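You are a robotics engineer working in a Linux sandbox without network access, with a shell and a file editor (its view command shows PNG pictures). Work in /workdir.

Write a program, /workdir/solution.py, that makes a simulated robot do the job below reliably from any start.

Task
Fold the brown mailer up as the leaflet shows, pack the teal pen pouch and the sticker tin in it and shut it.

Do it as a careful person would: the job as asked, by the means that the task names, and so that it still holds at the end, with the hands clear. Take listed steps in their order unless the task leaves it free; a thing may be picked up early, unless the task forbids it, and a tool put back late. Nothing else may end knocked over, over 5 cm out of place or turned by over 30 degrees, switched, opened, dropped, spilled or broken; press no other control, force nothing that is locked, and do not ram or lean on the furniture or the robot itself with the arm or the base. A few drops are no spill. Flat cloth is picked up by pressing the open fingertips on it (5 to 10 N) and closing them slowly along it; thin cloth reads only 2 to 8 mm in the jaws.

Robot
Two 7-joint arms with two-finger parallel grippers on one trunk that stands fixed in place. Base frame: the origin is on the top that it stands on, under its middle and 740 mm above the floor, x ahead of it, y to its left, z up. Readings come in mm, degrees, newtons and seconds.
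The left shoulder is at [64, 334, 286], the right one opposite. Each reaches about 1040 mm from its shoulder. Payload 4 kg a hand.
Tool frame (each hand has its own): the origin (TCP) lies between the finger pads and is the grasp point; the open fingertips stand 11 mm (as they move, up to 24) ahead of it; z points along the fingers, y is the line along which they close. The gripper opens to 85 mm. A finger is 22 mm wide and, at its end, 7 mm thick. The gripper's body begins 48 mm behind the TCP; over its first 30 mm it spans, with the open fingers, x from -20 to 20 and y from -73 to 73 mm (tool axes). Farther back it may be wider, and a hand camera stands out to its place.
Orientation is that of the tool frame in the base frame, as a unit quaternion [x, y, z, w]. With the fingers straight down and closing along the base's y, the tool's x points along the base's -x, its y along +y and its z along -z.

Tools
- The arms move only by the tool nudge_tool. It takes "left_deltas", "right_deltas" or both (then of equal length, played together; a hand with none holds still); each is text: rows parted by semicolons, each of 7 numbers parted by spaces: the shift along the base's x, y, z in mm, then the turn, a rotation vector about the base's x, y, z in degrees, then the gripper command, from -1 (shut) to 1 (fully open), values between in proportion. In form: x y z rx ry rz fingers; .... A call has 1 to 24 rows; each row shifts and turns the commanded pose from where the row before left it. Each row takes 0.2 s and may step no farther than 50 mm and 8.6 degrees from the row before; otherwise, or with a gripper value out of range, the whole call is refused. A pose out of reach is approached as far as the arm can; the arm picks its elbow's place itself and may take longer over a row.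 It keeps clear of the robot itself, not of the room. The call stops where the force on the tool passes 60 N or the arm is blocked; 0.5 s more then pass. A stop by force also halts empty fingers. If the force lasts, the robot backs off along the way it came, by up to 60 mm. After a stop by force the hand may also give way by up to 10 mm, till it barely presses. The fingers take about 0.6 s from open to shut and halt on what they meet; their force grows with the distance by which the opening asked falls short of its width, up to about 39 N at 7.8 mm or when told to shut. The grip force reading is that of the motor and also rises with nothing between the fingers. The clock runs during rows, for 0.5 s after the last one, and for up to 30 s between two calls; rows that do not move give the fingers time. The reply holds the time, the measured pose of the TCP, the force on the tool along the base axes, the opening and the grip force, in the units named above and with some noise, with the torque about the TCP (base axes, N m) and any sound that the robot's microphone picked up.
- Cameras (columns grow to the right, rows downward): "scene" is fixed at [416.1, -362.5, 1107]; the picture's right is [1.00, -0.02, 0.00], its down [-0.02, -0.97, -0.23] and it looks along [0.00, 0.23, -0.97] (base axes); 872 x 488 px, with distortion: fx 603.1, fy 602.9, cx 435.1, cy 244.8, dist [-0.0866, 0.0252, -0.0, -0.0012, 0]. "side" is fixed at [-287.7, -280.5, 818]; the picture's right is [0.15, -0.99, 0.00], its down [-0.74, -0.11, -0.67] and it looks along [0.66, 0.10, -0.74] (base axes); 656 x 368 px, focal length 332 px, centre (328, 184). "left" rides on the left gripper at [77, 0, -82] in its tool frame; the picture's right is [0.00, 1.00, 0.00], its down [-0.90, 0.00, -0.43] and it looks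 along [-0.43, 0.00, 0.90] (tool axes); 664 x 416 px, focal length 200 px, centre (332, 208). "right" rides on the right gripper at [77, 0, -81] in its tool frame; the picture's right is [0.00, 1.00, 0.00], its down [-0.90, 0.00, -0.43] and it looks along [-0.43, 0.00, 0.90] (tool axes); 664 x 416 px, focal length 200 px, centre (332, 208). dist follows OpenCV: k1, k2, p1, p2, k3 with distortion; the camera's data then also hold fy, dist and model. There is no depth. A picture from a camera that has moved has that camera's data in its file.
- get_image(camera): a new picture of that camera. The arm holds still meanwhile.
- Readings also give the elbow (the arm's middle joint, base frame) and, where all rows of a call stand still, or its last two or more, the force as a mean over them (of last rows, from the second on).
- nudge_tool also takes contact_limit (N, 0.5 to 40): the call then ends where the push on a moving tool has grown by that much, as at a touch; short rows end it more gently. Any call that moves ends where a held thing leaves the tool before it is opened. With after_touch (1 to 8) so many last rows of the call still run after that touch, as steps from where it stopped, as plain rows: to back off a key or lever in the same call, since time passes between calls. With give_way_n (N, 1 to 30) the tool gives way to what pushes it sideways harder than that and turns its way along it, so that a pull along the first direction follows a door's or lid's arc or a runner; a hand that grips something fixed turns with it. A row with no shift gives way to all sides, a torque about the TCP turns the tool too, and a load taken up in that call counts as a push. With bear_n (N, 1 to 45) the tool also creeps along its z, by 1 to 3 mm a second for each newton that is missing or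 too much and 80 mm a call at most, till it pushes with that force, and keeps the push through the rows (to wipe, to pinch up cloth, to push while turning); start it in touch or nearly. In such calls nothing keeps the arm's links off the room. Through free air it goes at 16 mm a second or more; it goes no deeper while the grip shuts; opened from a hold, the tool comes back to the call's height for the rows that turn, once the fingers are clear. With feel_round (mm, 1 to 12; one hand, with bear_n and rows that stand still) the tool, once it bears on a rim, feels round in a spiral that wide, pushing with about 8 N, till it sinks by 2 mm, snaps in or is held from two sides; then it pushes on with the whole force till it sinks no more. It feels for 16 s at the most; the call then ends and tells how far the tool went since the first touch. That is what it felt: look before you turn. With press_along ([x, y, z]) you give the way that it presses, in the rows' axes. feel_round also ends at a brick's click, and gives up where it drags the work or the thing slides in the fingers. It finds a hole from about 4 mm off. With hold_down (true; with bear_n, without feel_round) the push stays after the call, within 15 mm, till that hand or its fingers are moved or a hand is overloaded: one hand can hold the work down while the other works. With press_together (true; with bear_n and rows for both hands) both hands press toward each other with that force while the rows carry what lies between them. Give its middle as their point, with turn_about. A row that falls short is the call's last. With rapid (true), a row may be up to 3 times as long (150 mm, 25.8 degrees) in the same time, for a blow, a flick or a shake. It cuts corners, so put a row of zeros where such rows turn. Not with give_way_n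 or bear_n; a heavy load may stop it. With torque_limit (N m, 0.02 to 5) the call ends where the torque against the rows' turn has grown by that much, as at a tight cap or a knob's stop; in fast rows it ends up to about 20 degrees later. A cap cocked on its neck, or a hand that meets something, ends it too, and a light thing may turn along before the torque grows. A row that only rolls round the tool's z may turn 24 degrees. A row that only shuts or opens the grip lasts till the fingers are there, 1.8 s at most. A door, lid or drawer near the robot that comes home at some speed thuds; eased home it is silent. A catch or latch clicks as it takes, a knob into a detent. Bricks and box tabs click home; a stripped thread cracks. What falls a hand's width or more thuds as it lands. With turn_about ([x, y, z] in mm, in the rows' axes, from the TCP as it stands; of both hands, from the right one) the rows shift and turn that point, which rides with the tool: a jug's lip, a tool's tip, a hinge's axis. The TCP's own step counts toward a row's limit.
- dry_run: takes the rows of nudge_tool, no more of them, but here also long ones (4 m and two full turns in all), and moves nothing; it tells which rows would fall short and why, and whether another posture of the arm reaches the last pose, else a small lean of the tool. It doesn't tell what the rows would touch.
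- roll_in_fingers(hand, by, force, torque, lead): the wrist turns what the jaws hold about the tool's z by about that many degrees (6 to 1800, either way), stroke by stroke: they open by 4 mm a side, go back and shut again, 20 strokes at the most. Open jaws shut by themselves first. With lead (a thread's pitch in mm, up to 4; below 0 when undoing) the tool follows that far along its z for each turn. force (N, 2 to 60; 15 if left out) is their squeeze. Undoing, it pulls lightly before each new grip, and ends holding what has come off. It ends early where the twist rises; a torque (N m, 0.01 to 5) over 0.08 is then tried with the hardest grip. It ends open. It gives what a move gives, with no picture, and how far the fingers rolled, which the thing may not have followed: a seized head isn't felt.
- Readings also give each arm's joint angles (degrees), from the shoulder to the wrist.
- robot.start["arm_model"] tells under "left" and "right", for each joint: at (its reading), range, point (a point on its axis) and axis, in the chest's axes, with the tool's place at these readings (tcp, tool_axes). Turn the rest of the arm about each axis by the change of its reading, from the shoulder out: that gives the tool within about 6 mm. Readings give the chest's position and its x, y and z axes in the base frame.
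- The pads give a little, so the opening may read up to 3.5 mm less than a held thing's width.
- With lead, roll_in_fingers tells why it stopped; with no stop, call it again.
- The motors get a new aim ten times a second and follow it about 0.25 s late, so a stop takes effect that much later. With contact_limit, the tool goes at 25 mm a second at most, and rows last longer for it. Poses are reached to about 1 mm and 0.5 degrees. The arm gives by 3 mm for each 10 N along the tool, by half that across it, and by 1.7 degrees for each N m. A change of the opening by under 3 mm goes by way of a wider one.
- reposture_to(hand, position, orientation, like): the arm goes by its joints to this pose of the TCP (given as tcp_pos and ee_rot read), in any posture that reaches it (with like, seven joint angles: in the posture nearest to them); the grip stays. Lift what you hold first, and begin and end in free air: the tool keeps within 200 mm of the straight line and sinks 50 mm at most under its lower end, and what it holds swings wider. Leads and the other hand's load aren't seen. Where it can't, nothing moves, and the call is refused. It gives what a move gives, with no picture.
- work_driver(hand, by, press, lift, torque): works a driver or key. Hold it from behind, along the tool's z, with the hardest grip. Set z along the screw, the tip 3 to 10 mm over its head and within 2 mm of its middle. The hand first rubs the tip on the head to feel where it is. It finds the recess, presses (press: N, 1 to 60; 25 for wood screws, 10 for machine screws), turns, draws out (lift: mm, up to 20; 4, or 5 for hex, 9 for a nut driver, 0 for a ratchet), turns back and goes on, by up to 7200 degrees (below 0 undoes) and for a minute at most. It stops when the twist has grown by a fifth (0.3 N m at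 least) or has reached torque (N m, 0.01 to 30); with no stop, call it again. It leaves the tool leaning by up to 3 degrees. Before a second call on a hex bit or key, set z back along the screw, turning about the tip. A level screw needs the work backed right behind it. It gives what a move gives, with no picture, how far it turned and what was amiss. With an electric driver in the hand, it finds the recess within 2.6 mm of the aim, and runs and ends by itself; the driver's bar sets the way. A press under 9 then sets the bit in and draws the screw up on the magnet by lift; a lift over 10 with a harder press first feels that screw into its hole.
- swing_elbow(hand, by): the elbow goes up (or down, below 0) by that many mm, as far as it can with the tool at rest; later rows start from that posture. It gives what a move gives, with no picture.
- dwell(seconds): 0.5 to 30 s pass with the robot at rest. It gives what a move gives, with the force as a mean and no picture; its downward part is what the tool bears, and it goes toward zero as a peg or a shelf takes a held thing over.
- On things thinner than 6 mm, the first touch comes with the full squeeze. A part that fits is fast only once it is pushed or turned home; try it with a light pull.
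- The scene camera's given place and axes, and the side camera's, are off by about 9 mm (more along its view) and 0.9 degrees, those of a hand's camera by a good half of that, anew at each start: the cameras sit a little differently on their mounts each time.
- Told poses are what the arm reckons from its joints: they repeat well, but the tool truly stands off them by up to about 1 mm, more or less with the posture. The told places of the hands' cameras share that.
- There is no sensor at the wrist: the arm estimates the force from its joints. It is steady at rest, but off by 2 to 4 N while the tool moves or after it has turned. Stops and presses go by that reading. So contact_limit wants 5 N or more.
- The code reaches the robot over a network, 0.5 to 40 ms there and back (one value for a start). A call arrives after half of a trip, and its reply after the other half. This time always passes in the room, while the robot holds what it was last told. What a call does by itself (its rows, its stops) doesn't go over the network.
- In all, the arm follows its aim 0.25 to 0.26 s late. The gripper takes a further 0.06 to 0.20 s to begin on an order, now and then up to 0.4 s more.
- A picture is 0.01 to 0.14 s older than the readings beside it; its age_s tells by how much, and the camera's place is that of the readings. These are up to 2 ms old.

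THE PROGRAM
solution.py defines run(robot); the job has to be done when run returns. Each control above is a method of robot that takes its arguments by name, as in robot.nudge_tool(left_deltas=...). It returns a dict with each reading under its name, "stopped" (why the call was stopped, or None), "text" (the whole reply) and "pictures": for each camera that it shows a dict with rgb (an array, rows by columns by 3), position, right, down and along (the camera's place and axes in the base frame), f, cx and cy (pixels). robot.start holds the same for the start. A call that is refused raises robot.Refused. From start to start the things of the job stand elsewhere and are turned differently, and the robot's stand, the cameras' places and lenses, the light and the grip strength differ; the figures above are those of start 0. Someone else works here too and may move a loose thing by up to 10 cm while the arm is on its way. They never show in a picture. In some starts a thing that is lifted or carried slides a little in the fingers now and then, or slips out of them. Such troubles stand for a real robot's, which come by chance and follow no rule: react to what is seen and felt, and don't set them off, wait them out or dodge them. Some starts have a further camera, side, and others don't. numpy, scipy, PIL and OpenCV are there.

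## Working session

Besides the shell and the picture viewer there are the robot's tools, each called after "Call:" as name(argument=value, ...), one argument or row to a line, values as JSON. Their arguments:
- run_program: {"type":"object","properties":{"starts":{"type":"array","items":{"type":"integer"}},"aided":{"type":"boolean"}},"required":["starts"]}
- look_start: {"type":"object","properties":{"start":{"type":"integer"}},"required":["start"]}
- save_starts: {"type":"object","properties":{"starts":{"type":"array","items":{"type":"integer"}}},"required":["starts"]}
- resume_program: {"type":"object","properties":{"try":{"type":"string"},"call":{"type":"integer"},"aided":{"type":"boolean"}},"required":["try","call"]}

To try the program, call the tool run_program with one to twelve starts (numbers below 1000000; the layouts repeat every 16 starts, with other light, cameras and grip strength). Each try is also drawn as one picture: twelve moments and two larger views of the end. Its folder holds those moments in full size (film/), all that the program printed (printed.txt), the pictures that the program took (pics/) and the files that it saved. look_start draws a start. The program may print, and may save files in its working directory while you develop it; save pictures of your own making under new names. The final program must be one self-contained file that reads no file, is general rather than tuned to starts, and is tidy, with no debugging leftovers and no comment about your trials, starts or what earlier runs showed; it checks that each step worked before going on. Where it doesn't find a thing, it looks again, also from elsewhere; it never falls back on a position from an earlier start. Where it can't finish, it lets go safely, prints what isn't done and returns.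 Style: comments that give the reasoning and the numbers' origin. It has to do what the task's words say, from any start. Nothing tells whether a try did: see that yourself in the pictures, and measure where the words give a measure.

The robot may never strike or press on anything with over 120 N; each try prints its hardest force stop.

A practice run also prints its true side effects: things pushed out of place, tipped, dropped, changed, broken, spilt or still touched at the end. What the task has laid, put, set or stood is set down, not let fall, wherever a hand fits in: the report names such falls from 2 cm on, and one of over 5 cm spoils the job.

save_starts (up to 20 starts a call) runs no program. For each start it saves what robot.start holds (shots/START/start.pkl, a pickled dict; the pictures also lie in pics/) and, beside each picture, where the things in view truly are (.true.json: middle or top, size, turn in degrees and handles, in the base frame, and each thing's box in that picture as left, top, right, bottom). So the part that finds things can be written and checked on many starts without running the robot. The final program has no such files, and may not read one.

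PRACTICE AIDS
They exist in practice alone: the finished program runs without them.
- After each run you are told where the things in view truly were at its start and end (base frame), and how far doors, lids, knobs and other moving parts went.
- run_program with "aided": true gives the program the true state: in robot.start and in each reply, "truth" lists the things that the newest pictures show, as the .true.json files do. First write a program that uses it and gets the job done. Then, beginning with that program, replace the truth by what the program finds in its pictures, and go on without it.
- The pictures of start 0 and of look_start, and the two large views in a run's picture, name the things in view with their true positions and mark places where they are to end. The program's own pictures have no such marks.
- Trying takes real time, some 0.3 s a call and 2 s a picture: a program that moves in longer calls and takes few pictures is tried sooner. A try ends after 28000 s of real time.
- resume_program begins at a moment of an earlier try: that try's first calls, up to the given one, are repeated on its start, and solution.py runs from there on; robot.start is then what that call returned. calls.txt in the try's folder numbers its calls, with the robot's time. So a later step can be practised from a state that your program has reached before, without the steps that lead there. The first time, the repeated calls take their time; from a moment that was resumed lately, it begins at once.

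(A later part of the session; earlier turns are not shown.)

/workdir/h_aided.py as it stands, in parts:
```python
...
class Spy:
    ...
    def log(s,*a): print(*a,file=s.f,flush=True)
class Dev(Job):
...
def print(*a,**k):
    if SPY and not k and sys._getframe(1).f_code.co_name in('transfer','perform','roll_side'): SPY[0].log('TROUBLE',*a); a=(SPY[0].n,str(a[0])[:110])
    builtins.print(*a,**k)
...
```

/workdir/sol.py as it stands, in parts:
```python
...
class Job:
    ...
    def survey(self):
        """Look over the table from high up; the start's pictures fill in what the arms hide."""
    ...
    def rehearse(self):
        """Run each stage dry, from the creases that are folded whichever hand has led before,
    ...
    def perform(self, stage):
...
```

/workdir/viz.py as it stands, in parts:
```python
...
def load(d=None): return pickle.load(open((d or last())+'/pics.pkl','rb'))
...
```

```bash
cd /workdir; cp /tmp/final_077.py final_077.txt; ls runs/077_start718 runs/077_start718/film; cat > ends.py <<'E'
import sys,glob,cv2,numpy as np,os
ims=[]
for d in sorted(glob.glob('runs/%s_*'%sys.argv[1])):
    F=sorted((f for f in os.listdir(d+'/pics') if f.endswith('png')),key=lambda f:int(f.split('_')[0]))
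    im=cv2.imread(d+'/pics/'+F[-2])[:300,184:]; im=cv2.resize(im,(400,250),interpolation=cv2.INTER_AREA); cv2.putText(im,d.split('start')[1],(5,20),0,.6,(0,0,255),2); ims.append(im)
while len(ims)%4: ims.append(0*ims[0])
cv2.imwrite('v/a.png',np.vstack([np.hstack(ims[i:i+4]) for i in range(0,len(ims),4)]))
E
python3 ends.py 077; awk '{printf "%s:%s:%s ",$1,$2,substr($4,1,3)}' runs/077_start718/calls.txt
```

```text
runs/077_start718:
calls.txt
film
film.png
pics
printed.txt
solution.py

runs/077_start718/film:
00_0s.png
01_14s.png
02_52s.png
03_66s.png
04_77s.png
05_103s.png
06_115s.png
07_140s.png
08_157s.png
09_178s.png
10_210s.png
11_232s.png
1:1.4:nud 2:9.3:rep 3:14.3:rep 4:14.3:get 5:14.3:get 6:14.4:get 7:41.0:nud 8:46.9:nud 9:49.0:nud 10:50.0:rep 11:51.1:rep 12:52.1:rep 13:53.3:rep 14:54.1:rep 15:55.2:rep 16:55.2:get 17:56.6:nud 18:56.6:get 19:58.0:nud 20:59.9:nud 21:60.8:nud 22:66.3:nud 23:69.1:nud 24:70.4:rep 25:71.5:rep 26:72.6:rep 27:73.8:rep 28:74.9:rep 29:76.0:rep 30:77.2:rep 31:78.5:nud 32:79.6:nud 33:81.7:nud 34:81.8:get 35:90.5:nud 36:99.8:nud 37:102.7:nud 38:102.8:get 39:102.8:get 40:102.8:get 41:104.5:nud 42:105.8:nud 43:106.9:rep 44:107.7:rep 45:108.6:rep 46:109.4:rep 47:110.3:rep 48:111.1:rep 49:111.9:rep 50:115.0:nud 51:115.9:rep 52:116.8:rep 53:117.7:rep 54:118.5:rep 55:119.4:rep 56:120.3:nud 57:121.2:rep 58:122.2:nud 59:123.0:rep 60:124.1:nud 61:124.9:rep 62:126.0:nud 63:132.9:nud 64:136.5:rep 65:138.6:rep 66:140.4:rep 67:142.3:rep 68:143.6:rep 69:144.6:rep 70:145.5:rep 71:146.5:rep 72:147.5:rep 73:148.3:nud 74:149.2:rep 75:150.2:rep 76:151.1:rep 77:152.0:rep 78:153.1:rep 79:153.8:rep 80:154.9:nud 81:155.7:rep 82:157.5:nud 83:160.1:nud 84:161.3:rep 85:162.3:nud 86:163.2:rep 87:164.4:nud 88:165.2:nud 89:169.4:nud 90:172.3:rep 91:174.1:rep 92:176.1:rep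 93:177.3:rep 94:178.3:rep 95:179.3:rep 96:180.4:rep 97:181.4:rep 98:183.2:rep 99:184.5:rep 100:185.5:rep 101:186.6:rep 102:188.4:rep 103:189.4:nud 104:191.5:rep 105:193.4:rep 106:194.6:rep 107:195.6:rep 108:196.6:rep 109:197.6:rep 110:198.6:rep 111:200.4:rep 112:201.7:rep 113:202.8:rep 114:204.8:rep 115:207.1:rep 116:208.5:rep 117:209.9:nud 118:211.1:rep 119:212.0:rep 120:213.1:rep 121:214.1:rep 122:215.2:rep 123:216.4:rep 124:217.3:nud 125:218.5:rep 126:219.4:rep 127:220.5:nud 128:221.5:rep 129:222.5:nud 130:223.3:nud 131:224.6:nud 132:225.3:nud 133:228.0:nud 134:229.2:nud 135:229.9:nud 136:231.1:nud 137:231.8:nud 
```

View /workdir/v/a.png

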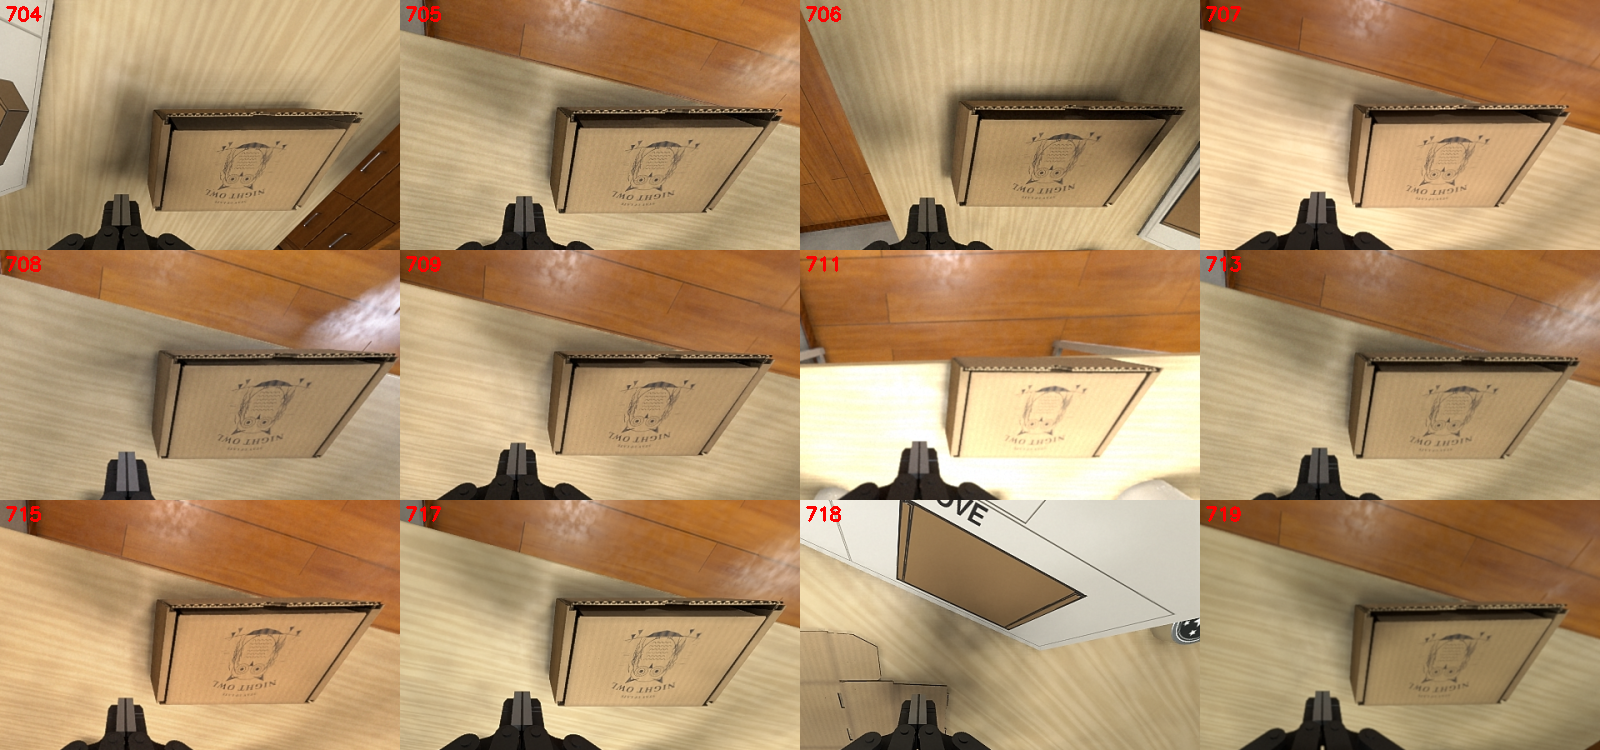

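View /workdir/runs/077_start718/film.png

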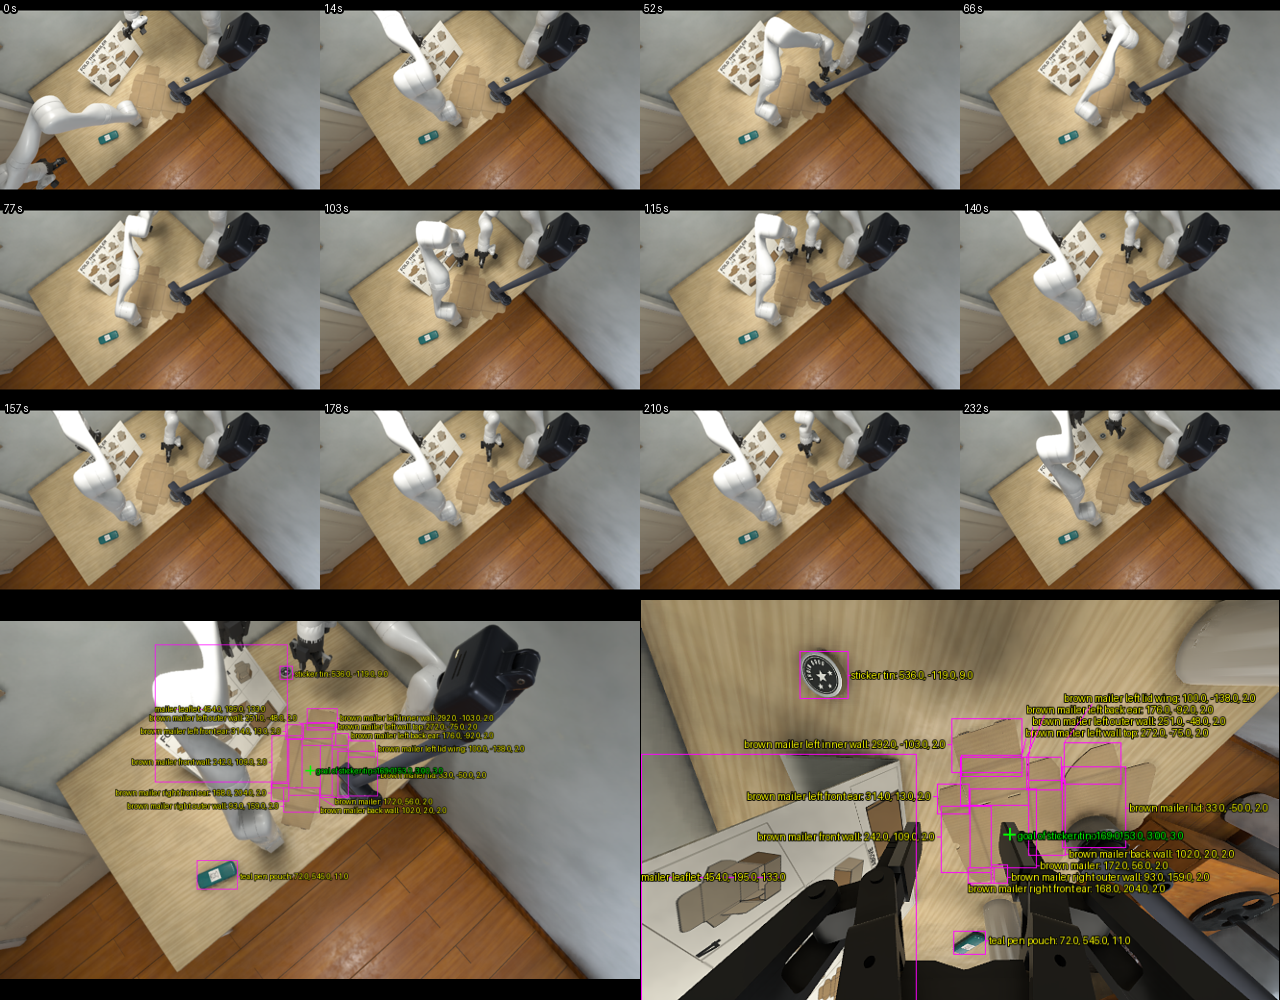

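```bash
cd /workdir && cat > y4.py <<'E'
def run(robot):
    spy=Spy(robot); job=spy.job=Dev(spy)
    try:
        job.survey(); job.rehearse()
        n=11 if job.room.leaflet[0]>300 else 5
        while len(job.todo)>n: job.perform(job.todo[0]); job.todo.pop(0)
    except Exception as e: print('FAIL',job.todo[0].name,spy.n,repr(e)); spy.log(traceback.format_exc())
E
./mk h_aided.py y4.py
```

```text
(no output)
```

Call:
run_program(
  starts=[718,719],
  aided=true,
)

```text
start 718: the program ran to its end; ended at 215 s after 112 calls; force stops 0; side effects: none; picture: runs/078_start718/film.png
truly, at the start (base frame, mm): brown mailer middle [138.0, 160.0, 2.0], turned 129.0 degrees; teal pen pouch middle [72.0, 545.0, 11.0], turned 164.0 degrees; brown mailer inside top [135.0, 157.0, 3.0], turned 129.0 degrees; sticker tin middle [37.0, -133.0, 9.0], turned -142.0 degrees; mailer leaflet middle [454.0, 195.0, 133.0], turned -73.0 degrees; brown mailer left inner wall middle [264.0, 6.0, 2.0], turned to 0.0 degrees (shut 90.0, open 0.0); brown mailer left wall top middle [242.0, 32.0, 2.0], turned to 0.0 degrees (shut 90.0, open 0.0); brown mailer left front ear middle [281.0, 122.0, 2.0], turned to -0.0 degrees (shut 90.0, open 0.0); brown mailer left outer wall middle [220.0, 59.0, 2.0], turned to -0.0 degrees (shut 90.0, open 0.0); brown mailer left back ear middle [147.0, 12.0, 2.0], turned to 0.0 degrees (shut 90.0, open 0.0); brown mailer front wall middle [206.0, 215.0, 2.0], turned to 0.0 degrees (shut 90.0, open 0.0); brown mailer left lid wing middle [72.0, -36.0, 2.0], turned to 0.0 degrees (shut 90.0, open 0.0)
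truly, at the end (base frame, mm): brown mailer middle [180.0, 4.0, 2.0], turned 129.0 degrees; teal pen pouch middle [72.0, 545.0, 11.0], turned 164.0 degrees; brown mailer inside top [177.0, 1.0, 3.0], turned 129.0 degrees; sticker tin middle [536.0, -119.0, 9.0], turned 28.0 degrees; brown mailer front wall middle [224.0, 40.0, 33.0], turned to 90.2 degrees (shut 90.0, open 0.0); brown mailer back wall middle [112.0, -52.0, 2.0], turned to 0.0 degrees (shut 90.0, open 0.0); brown mailer right front ear middle [157.0, 137.0, 32.0], turned to -23.2 degrees (shut 90.0, open 0.0); brown mailer right back ear middle [37.0, 41.0, 2.0], turned to 0.0 degrees (shut 90.0, open 0.0); brown mailer right outer wall middle [98.0, 104.0, 2.0], turned to 0.0 degrees (shut 90.0, open 0.0); brown mailer lid middle [46.0, -107.0, 2.0], turned to -0.0 degrees (shut 90.0, open 0.0); brown mailer left front ear middle [307.0, -45.0, 32.0], turned to -23.2 degrees (shut 90.0, open 0.0); brown mailer right wall top middle [76.0, 131.0, 2.0], turned to 0.0 degrees (shut 90.0, open 0.0); brown mailer left back ear middle [190.0, -144.0, 2.0], turned to 0.0 degrees (shut 90.0, open 0.0); mailer leaflet middle [454.0, 195.0, 133.0], turned -73.0 degrees; brown mailer left outer wall middle [263.0, -97.0, 2.0], turned to 0.0 degrees (shut 90.0, open 0.0); brown mailer right lid wing middle [-25.0, -22.0, 2.0], turned to 0.0 degrees (shut 90.0, open 0.0)
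truly, parts that move: brown mailer left inner wall turns from 90 (shut) to 0 (open) degrees: 0 at the start, 0 to 0.1 on the way, 0 at the end; brown mailer left wall top turns from 90 (shut) to 0 (open) degrees: 0 at the start, -0.1 to 0 on the way, -0 at the end; brown mailer left front ear turns from 90 (shut) to 0 (open) degrees: -0 at the start, -44.3 to -0 on the way, -23.2 at the end; brown mailer left outer wall turns from 90 (shut) to 0 (open) degrees: -0 at the start, -0 to 0.1 on the way, 0 at the end; brown mailer left back ear turns from 90 (shut) to 0 (open) degrees: 0 at the start, 0 to 0 on the way, 0 at the end; brown mailer front wall turns from 90 (shut) to 0 (open) degrees: 0 at the start, 0 to 150.8 on the way, 90.2 at the end; brown mailer left lid wing turns from 90 (shut) to 0 (open) degrees: 0 at the start, 0 to 0 on the way, 0 at the end; brown mailer lid turns from 90 (shut) to 0 (open) degrees: -0 at the start, -0 to 0.1 on the way, -0 at the end

start 719: the program ran to its end; ended at 491 s after 293 calls; force stops 0; side effects: none; picture: runs/078_start719/film.png
truly, at the start (base frame, mm): brown mailer middle [253.0, 16.0, 2.0], turned 121.0 degrees; teal pen pouch middle [186.0, -298.0, 11.0], turned 10.0 degrees; brown mailer inside top [250.0, 13.0, 3.0], turned 121.0 degrees; sticker tin middle [270.0, 236.0, 9.0], turned 99.0 degrees; brown mailer left inner wall middle [356.0, -155.0, 2.0], turned to 0.0 degrees (shut 90.0, open 0.0); brown mailer front wall middle [328.0, 61.0, 2.0], turned to 0.0 degrees (shut 90.0, open 0.0); brown mailer left wall top middle [338.0, -126.0, 2.0], turned to 0.0 degrees (shut 90.0, open 0.0); brown mailer right front ear middle [265.0, 163.0, 2.0], turned to -0.0 degrees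 (shut 90.0, open 0.0); brown mailer left front ear middle [389.0, -42.0, 2.0], turned to -0.0 degrees (shut 90.0, open 0.0); brown mailer left outer wall middle [320.0, -96.0, 2.0], turned to -0.0 degrees (shut 90.0, open 0.0); brown mailer left back ear middle [241.0, -132.0, 2.0], turned to 0.0 degrees (shut 90.0, open 0.0); brown mailer right outer wall middle [186.0, 127.0, 2.0], turned to -0.0 degrees (shut 90.0, open 0.0); brown mailer right wall top middle [168.0, 157.0, 2.0], turned to 0.0 degrees (shut 90.0, open 0.0); brown mailer right inner wall middle [150.0, 186.0, 2.0], turned to 0.0 degrees (shut 90.0, open 0.0); brown mailer left lid wing middle [160.0, -169.0, 2.0], turned to 0.0 degrees (shut 90.0, open 0.0); brown mailer back wall middle [178.0, -30.0, 2.0], turned to -0.0 degrees (shut 90.0, open 0.0)
truly, at the end (base frame, mm): brown mailer middle [312.0, -143.0, 2.0], turned 100.0 degrees; teal pen pouch middle [283.0, -537.0, 11.0], turned -119.0 degrees; brown mailer inside top [308.0, -144.0, 3.0], turned 100.0 degrees; sticker tin middle [326.0, 511.0, 9.0], turned 130.0 degrees; brown mailer right wall top middle [295.0, -49.0, 64.0], turned to 92.6 degrees (shut 90.0, open 0.0); brown mailer right lid wing middle [226.0, -47.0, 119.0], turned to -0.0 degrees (shut 90.0, open 0.0); brown mailer right outer wall middle [295.0, -46.0, 33.0], turned to 89.5 degrees (shut 90.0, open 0.0); brown mailer right inner wall middle [296.0, -53.0, 33.0], turned to 86.7 degrees (shut 90.0, open 0.0); brown mailer right front ear middle [326.0, -44.0, 32.0], turned to 89.5 degrees (shut 90.0, open 0.0); brown mailer left lid wing middle [266.0, -264.0, 119.0], turned to 0.1 degrees (shut 90.0, open 0.0); brown mailer right back ear middle [262.0, -56.0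, 34.0], turned to 89.5 degrees (shut 90.0, open 0.0); brown mailer left wall top middle [329.0, -237.0, 64.0], turned to 93.3 degrees (shut 90.0, open 0.0); brown mailer lid middle [246.0, -155.0, 119.0], turned to -0.5 degrees (shut 90.0, open 0.0); brown mailer tuck flap middle [238.0, -157.0, 201.0], turned to -0.0 degrees (shut 90.0, open 0.0); brown mailer left inner wall middle [329.0, -233.0, 33.0], turned to 86.1 degrees (shut 90.0, open 0.0); brown mailer left outer wall middle [330.0, -240.0, 33.0], turned to 89.6 degrees (shut 90.0, open 0.0)
truly, parts that move: brown mailer left inner wall turns from 90 (shut) to 0 (open) degrees: 0 at the start, 0 to 100.9 on the way, 86.1 at the end; brown mailer front wall turns from 90 (shut) to 0 (open) degrees: 0 at the start, 0 to 149.7 on the way, 89.6 at the end; brown mailer left wall top turns from 90 (shut) to 0 (open) degrees: 0 at the start, -0.7 to 94.3 on the way, 93.3 at the end; brown mailer right front ear turns from 90 (shut) to 0 (open) degrees: -0 at the start, -39.6 to 149.3 on the way, 89.5 at the end; brown mailer left front ear turns from 90 (shut) to 0 (open) degrees: -0 at the start, -39.6 to 150 on the way, 89.5 at the end; brown mailer left outer wall turns from 90 (shut) to 0 (open) degrees: -0 at the start, -0.3 to 89.8 on the way, 89.6 at the end; brown mailer left back ear turns from 90 (shut) to 0 (open) degrees: 0 at the start, 0 to 170.4 on the way, 89.5 at the end; brown mailer right outer wall turns from 90 (shut) to 0 (open) degrees: -0 at the start, -0 to 90.4 on the way, 89.5 at the end
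```

```bash
cd /workdir && W=110 ./lg 078 718 30 100 | grep -v reposture_to; awk '$1>=34 && $1<=90 {printf "%s %s R p[%d %d %d] el[%d %d %d] q[%d %d %d %d %d %d %d]\n",$1,$2,$20,$21,$22,$27,$28,$29,$30,$31,$32,$33,$34,$35,$36}' runs/078_start718/joints.txt; python3 -c "
import pickle,sol
print(pickle.load(open('runs/078_start718/state006.pkl','rb'))[2])"; cat runs/077_start718/pics/$(ls runs/077_start718/pics | grep right.json | tail -1)
```

```text
32 79s put>touch_down l*[-466 -130 6] F[1 -2 1] w50 r[-595 45 260] F[-3 2 4] w40
33 80s transfer>put l*[-466 -129 5] F[1 -1 0] w56 r[-595 45 260] F[-3 3 4] w40
34 82s transfer>put l*[-466 -129 101] F[0 -1 0] w56 r[-595 45 260] F[-3 3 4] w40
36 91s travel>go_to l*[-195 71 70] F[-1 -2 2] w0 r[-595 45 260] F[-3 3 4] w40
37 92s travel>go_to l*[-195 71 69] F[-1 -3 1] w0 r[-595 45 260] F[-3 3 4] w40
44 103s travel>go_to l[-195 71 69] F[0 -3 2] w0 r*[-195 -71 70] F[-2 2 3] w0
LOOK 5 [141 160 129] moved 1 err [ 2.6  0.  -0. ] 
48 105s prepare>slide l*[-194 71 1] F[0 -2 4] w0 r*[-195 -71 1] F[-1 4 7] w0
49 106s prepare>slide l*[-195 63 0] F[-1 0 3] w0 r*[-196 -65 2] F[-2 -1 7] w0
50 111s prepare>slide l*[-342 130 1] F[2 -0 6] w0 r*[-344 3 2] F[0 -1 7] w0
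51 112s prepare>slide l*[-195 68 1] F[0 -6 7] w0 r*[-196 -69 1] F[-2 8 10] w0
52 113s prepare>slide l*[-194 71 90] F[0 -3 0] w0 r*[-196 -71 90] F[-1 2 3] w0
LOOK 6 [190  16 126] moved 26 err [2.2 0.1 0. ] 
56 118s travel>go_to l[-205 74 89] F[-0 -3 0] w0 r*[-195 -71 70] F[-2 2 3] w0
57 120s travel>go_to l*[-195 71 69] F[-0 -2 1] w0 r[-195 -71 70] F[-2 2 3] w0
LOOK 7 [190  16 126] moved 0 err [ 2.4  0.1 -0. ] 
61 122s prepare>slide l*[-195 71 1] F[1 -3 7] w0 r*[-194 -71 1] F[-1 5 9] w0
62 123s prepare>slide l*[-196 65 1] F[0 1 5] w0 r*[-196 -63 1] F[-2 -0 6] w0
63 125s prepare>slide l*[-204 67 1] F[2 -0 7] w0 r*[-199 -61 1] F[0 -2 6] w0
64 126s prepare>slide l*[-196 68 1] F[-0 -4 6] w0 r*[-195 -70 1] F[-2 7 6] w0
65 127s prepare>slide l*[-196 71 89] F[-0 -2 -1] w0 r*[-195 -71 90] F[-1 3 4] w0
LOOK 8 [186   6 128] moved 12 err [ 2.3 -0.3  0. ] 
69 131s travel>go_to l[-199 73 88] F[-1 -2 -0] w0 r*[-195 -71 70] F[0 4 4] w0
70 134s travel>go_to l*[-194 70 69] F[-0 -2 2] w0 r[-195 -71 70] F[1 4 4] w0
LOOK 9 [186   6 128] moved 0 err [ 2.2 -0.1  0. ] 
74 135s prepare>slide l*[-194 71 0] F[1 -2 5] w0 r*[-195 -71 1] F[-1 5 9] w0
75 137s prepare>slide l*[-195 62 1] F[-1 1 4] w0 r*[-196 -65 1] F[-2 -1 8] w0
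76 138s prepare>slide l*[-196 64 1] F[1 -1 4] w0 r*[-196 -64 1] F[-2 -2 7] w0
77 139s prepare>slide l*[-195 68 1] F[-1 -4 5] w0 r*[-195 -69 1] F[-3 8 10] w0
78 140s prepare>slide l*[-194 70 90] F[-1 -1 -1] w0 r*[-195 -71 90] F[-2 3 2] w0
LOOK 10 [183   4 130] moved 6 err [ 2.6 -0.1 -0. ] 
82 148s travel>go_to l*[25 -123 90] F[-0 -1 -0] w0 r[-195 -67 90] F[-1 3 3] w0
83 150s travel>go_to l*[26 -138 89] F[2 -1 0] w0 r[-195 -67 90] F[-1 3 2] w0
90 161s travel>go_to l[26 -138 90] F[0 -1 -0] w0 r*[26 37 93] F[-2 2 4] w0
LOOK 11 [182   4 129] moved 2 err [ 1.3 -0.3 -0.2] 
94 162s fold_front_wall>press l[26 -138 90] F[1 -1 -0] w0 r*[26 37 15] F[-1 3 3] w0
95 164s fold_front_wall>press l[26 -139 90] F[1 -1 -0] w0 r*[26 37 3] F[-6 5 36] w0
96 165s lift_flap>sweep l*[26 -137 0] F[-0 1 2] w0 r[26 37 3] F[-6 5 35] w0
97 167s lift_flap>sweep l*[26 -130 0] F[2 -13 4] w0 r[26 37 3] F[-6 5 36] w0
98 170s lift_flap>sweep l*[26 -116 34] F[4 -14 5] w0 r[26 37 3] F[-6 5 37] w0
99 171s fold_front_wall>lift_flap l*[26 -137 42] F[0 0 1] w0 r[27 37 3] F[-6 5 37] w0
LOOK 12 [181   3 129] moved 2 err [ 0.4 -1.3 -0. ] front=13(15)
34 put R p[480 -329 282] el[183 -312 687] q[10 16 14 91 -4 72 4]
36 go_to R p[480 -329 282] el[183 -312 687] q[10 16 14 91 -4 72 4]
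37 go_to R p[480 -329 282] el[183 -312 687] q[10 16 14 91 -4 72 4]
38 reposture R p[480 -329 282] el[183 -312 687] q[10 16 14 91 -4 72 4]
39 reposture R p[480 -329 282] el[183 -312 687] q[10 16 14 91 -4 72 4]
40 reposture R p[480 -329 282] el[183 -312 687] q[10 16 14 91 -4 72 4]
41 reposture R p[480 -329 282] el[183 -312 687] q[10 16 14 91 -4 72 4]
42 reposture R p[480 -329 282] el[183 -312 687] q[10 16 14 91 -4 72 4]
43 reposture R p[480 -329 282] el[183 -312 687] q[10 16 14 91 -4 72 4]
44 go_to R p[323 46 92] el[272 -200 625] q[32 36 -12 105 -20 39 11]
48 slide R p[324 47 24] el[315 -178 584] q[31 45 -14 107 -20 29 15]
49 slide R p[319 42 24] el[314 -182 586] q[31 44 -14 108 -21 27 15]
50 slide R p[360 -115 24] el[338 -301 599] q[7 42 -17 117 -16 28 33]
51 slide R p[364 -112 24] el[341 -296 596] q[8 42 -16 115 -15 30 32]
52 slide R p[365 -111 112] el[269 -303 650] q[8 30 -15 113 -16 44 29]
56 go_to R p[366 -107 92] el[284 -299 640] q[9 32 -15 114 -17 40 28]
57 go_to R p[366 -107 92] el[283 -299 641] q[9 32 -15 114 -17 40 28]
61 slide R p[366 -106 24] el[339 -292 598] q[9 42 -15 116 -18 29 31]
62 slide R p[360 -112 24] el[337 -296 601] q[8 41 -16 118 -18 27 32]
63 slide R p[360 -115 23] el[339 -295 599] q[8 42 -16 117 -16 29 33]
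64 slide R p[364 -111 24] el[340 -292 596] q[8 42 -15 115 -16 31 33]
65 slide R p[364 -110 112] el[271 -301 648] q[8 30 -15 112 -15 45 29]
69 go_to R p[366 -109 92] el[285 -300 640] q[8 32 -15 114 -16 40 29]
70 go_to R p[366 -109 92] el[285 -300 640] q[8 32 -15 114 -16 40 29]
74 slide R p[367 -110 24] el[340 -293 598] q[8 42 -16 116 -17 29 32]
75 slide R p[362 -113 24] el[338 -298 600] q[7 41 -16 117 -17 28 33]
76 slide R p[361 -114 24] el[337 -297 599] q[7 41 -16 117 -16 28 33]
77 slide R p[363 -111 24] el[340 -292 597] q[8 42 -16 116 -16 30 33]
78 slide R p[364 -110 112] el[269 -304 648] q[8 30 -16 112 -15 44 28]
82 go_to R p[364 -110 112] el[270 -305 648] q[8 30 -16 112 -15 44 28]
83 go_to R p[364 -110 112] el[270 -305 648] q[8 30 -16 112 -15 44 28]
84 reposture R p[364 -110 112] el[270 -305 648] q[8 30 -16 112 -15 44 28]
85 reposture R p[364 -110 112] el[270 -305 648] q[8 30 -16 112 -15 44 28]
86 reposture R p[364 -110 112] el[270 -305 648] q[8 30 -16 112 -15 44 28]
87 reposture R p[364 -110 112] el[270 -305 648] q[8 30 -16 112 -15 44 28]
88 reposture R p[364 -110 112] el[270 -305 648] q[8 30 -16 112 -15 44 28]
89 reposture R p[364 -110 112] el[270 -305 648] q[8 30 -16 112 -15 44 28]
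90 go_to R p[136 0 117] el[20 -181 678] q[107 20 34 127 -16 32 -111]
{'edges': [(array([1., 0.]), np.float64(752.0), np.True_), (array([6.123234e-17, 1.000000e+00]), np.float64(832.0), np.False_), (array([-1.0000000e+00,  1.2246468e-16]), np.float64(95.0), np.False_), (array([-1.8369702e-16, -1.0000000e+00]), np.float64(448.0), np.True_)], 'leaflet': array([452., 196., -72.])}
{"position": [172.2, -112.1, 170.4], "right": [-0.5912, 0.7281, 0.3468], "down": [0.795, 0.4539, 0.4025], "along": [0.1356, 0.5137, -0.8472], "f": 200.3, "cx": 332.0, "cy": 208.0, "age_s": 0.046}
```

```bash
cd /workdir && ls && cat mk && wc -l src/*.py && ls runs | tail -20
```

```text
__pycache__
cal.py
data.py
dev.py
e.py
ed.py
el.py
ends.py
fake.py
fb.py
film.py
final_077.txt
fk
h_aided.py
h_resume.py
h_survey.py
kin.py
lg
lib.py
lo
mk
ov.py
pics
pics.py
pr
q.py
rooms.pkl
rooms2.pkl
rp.py
runs
shots
smoke.py
sol.py
solution.py
src
start0
steps.py
stock.py
t1.py
t2.py
t3.py
t4.py
t5.py
tr.py
v
viz.py
x.py
x2.py
x3.py
y.py
y2.py
y3.py
y4.py
#!/bin/bash
# ./mk [hook.py] : join sources; solution.py = sol.py + hook
cd /workdir; cat src/*.py > sol.py; cat sol.py $@ > solution.py; python3 -c "import solution"
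   133 src/10_base.py
   105 src/20_blank.py
   244 src/30_arms.py
   265 src/40_vision.py
   206 src/45_track.py
   246 src/50_plan.py
   325 src/60_stages.py
   637 src/70_job.py
  2161 total
071_start603
072_start603
073_start603
074_start603
075_start603
076_start603
077_start704
077_start705
077_start706
077_start707
077_start708
077_start709
077_start711
077_start713
077_start715
077_start717
077_start718
077_start719
078_start718
078_start719
```

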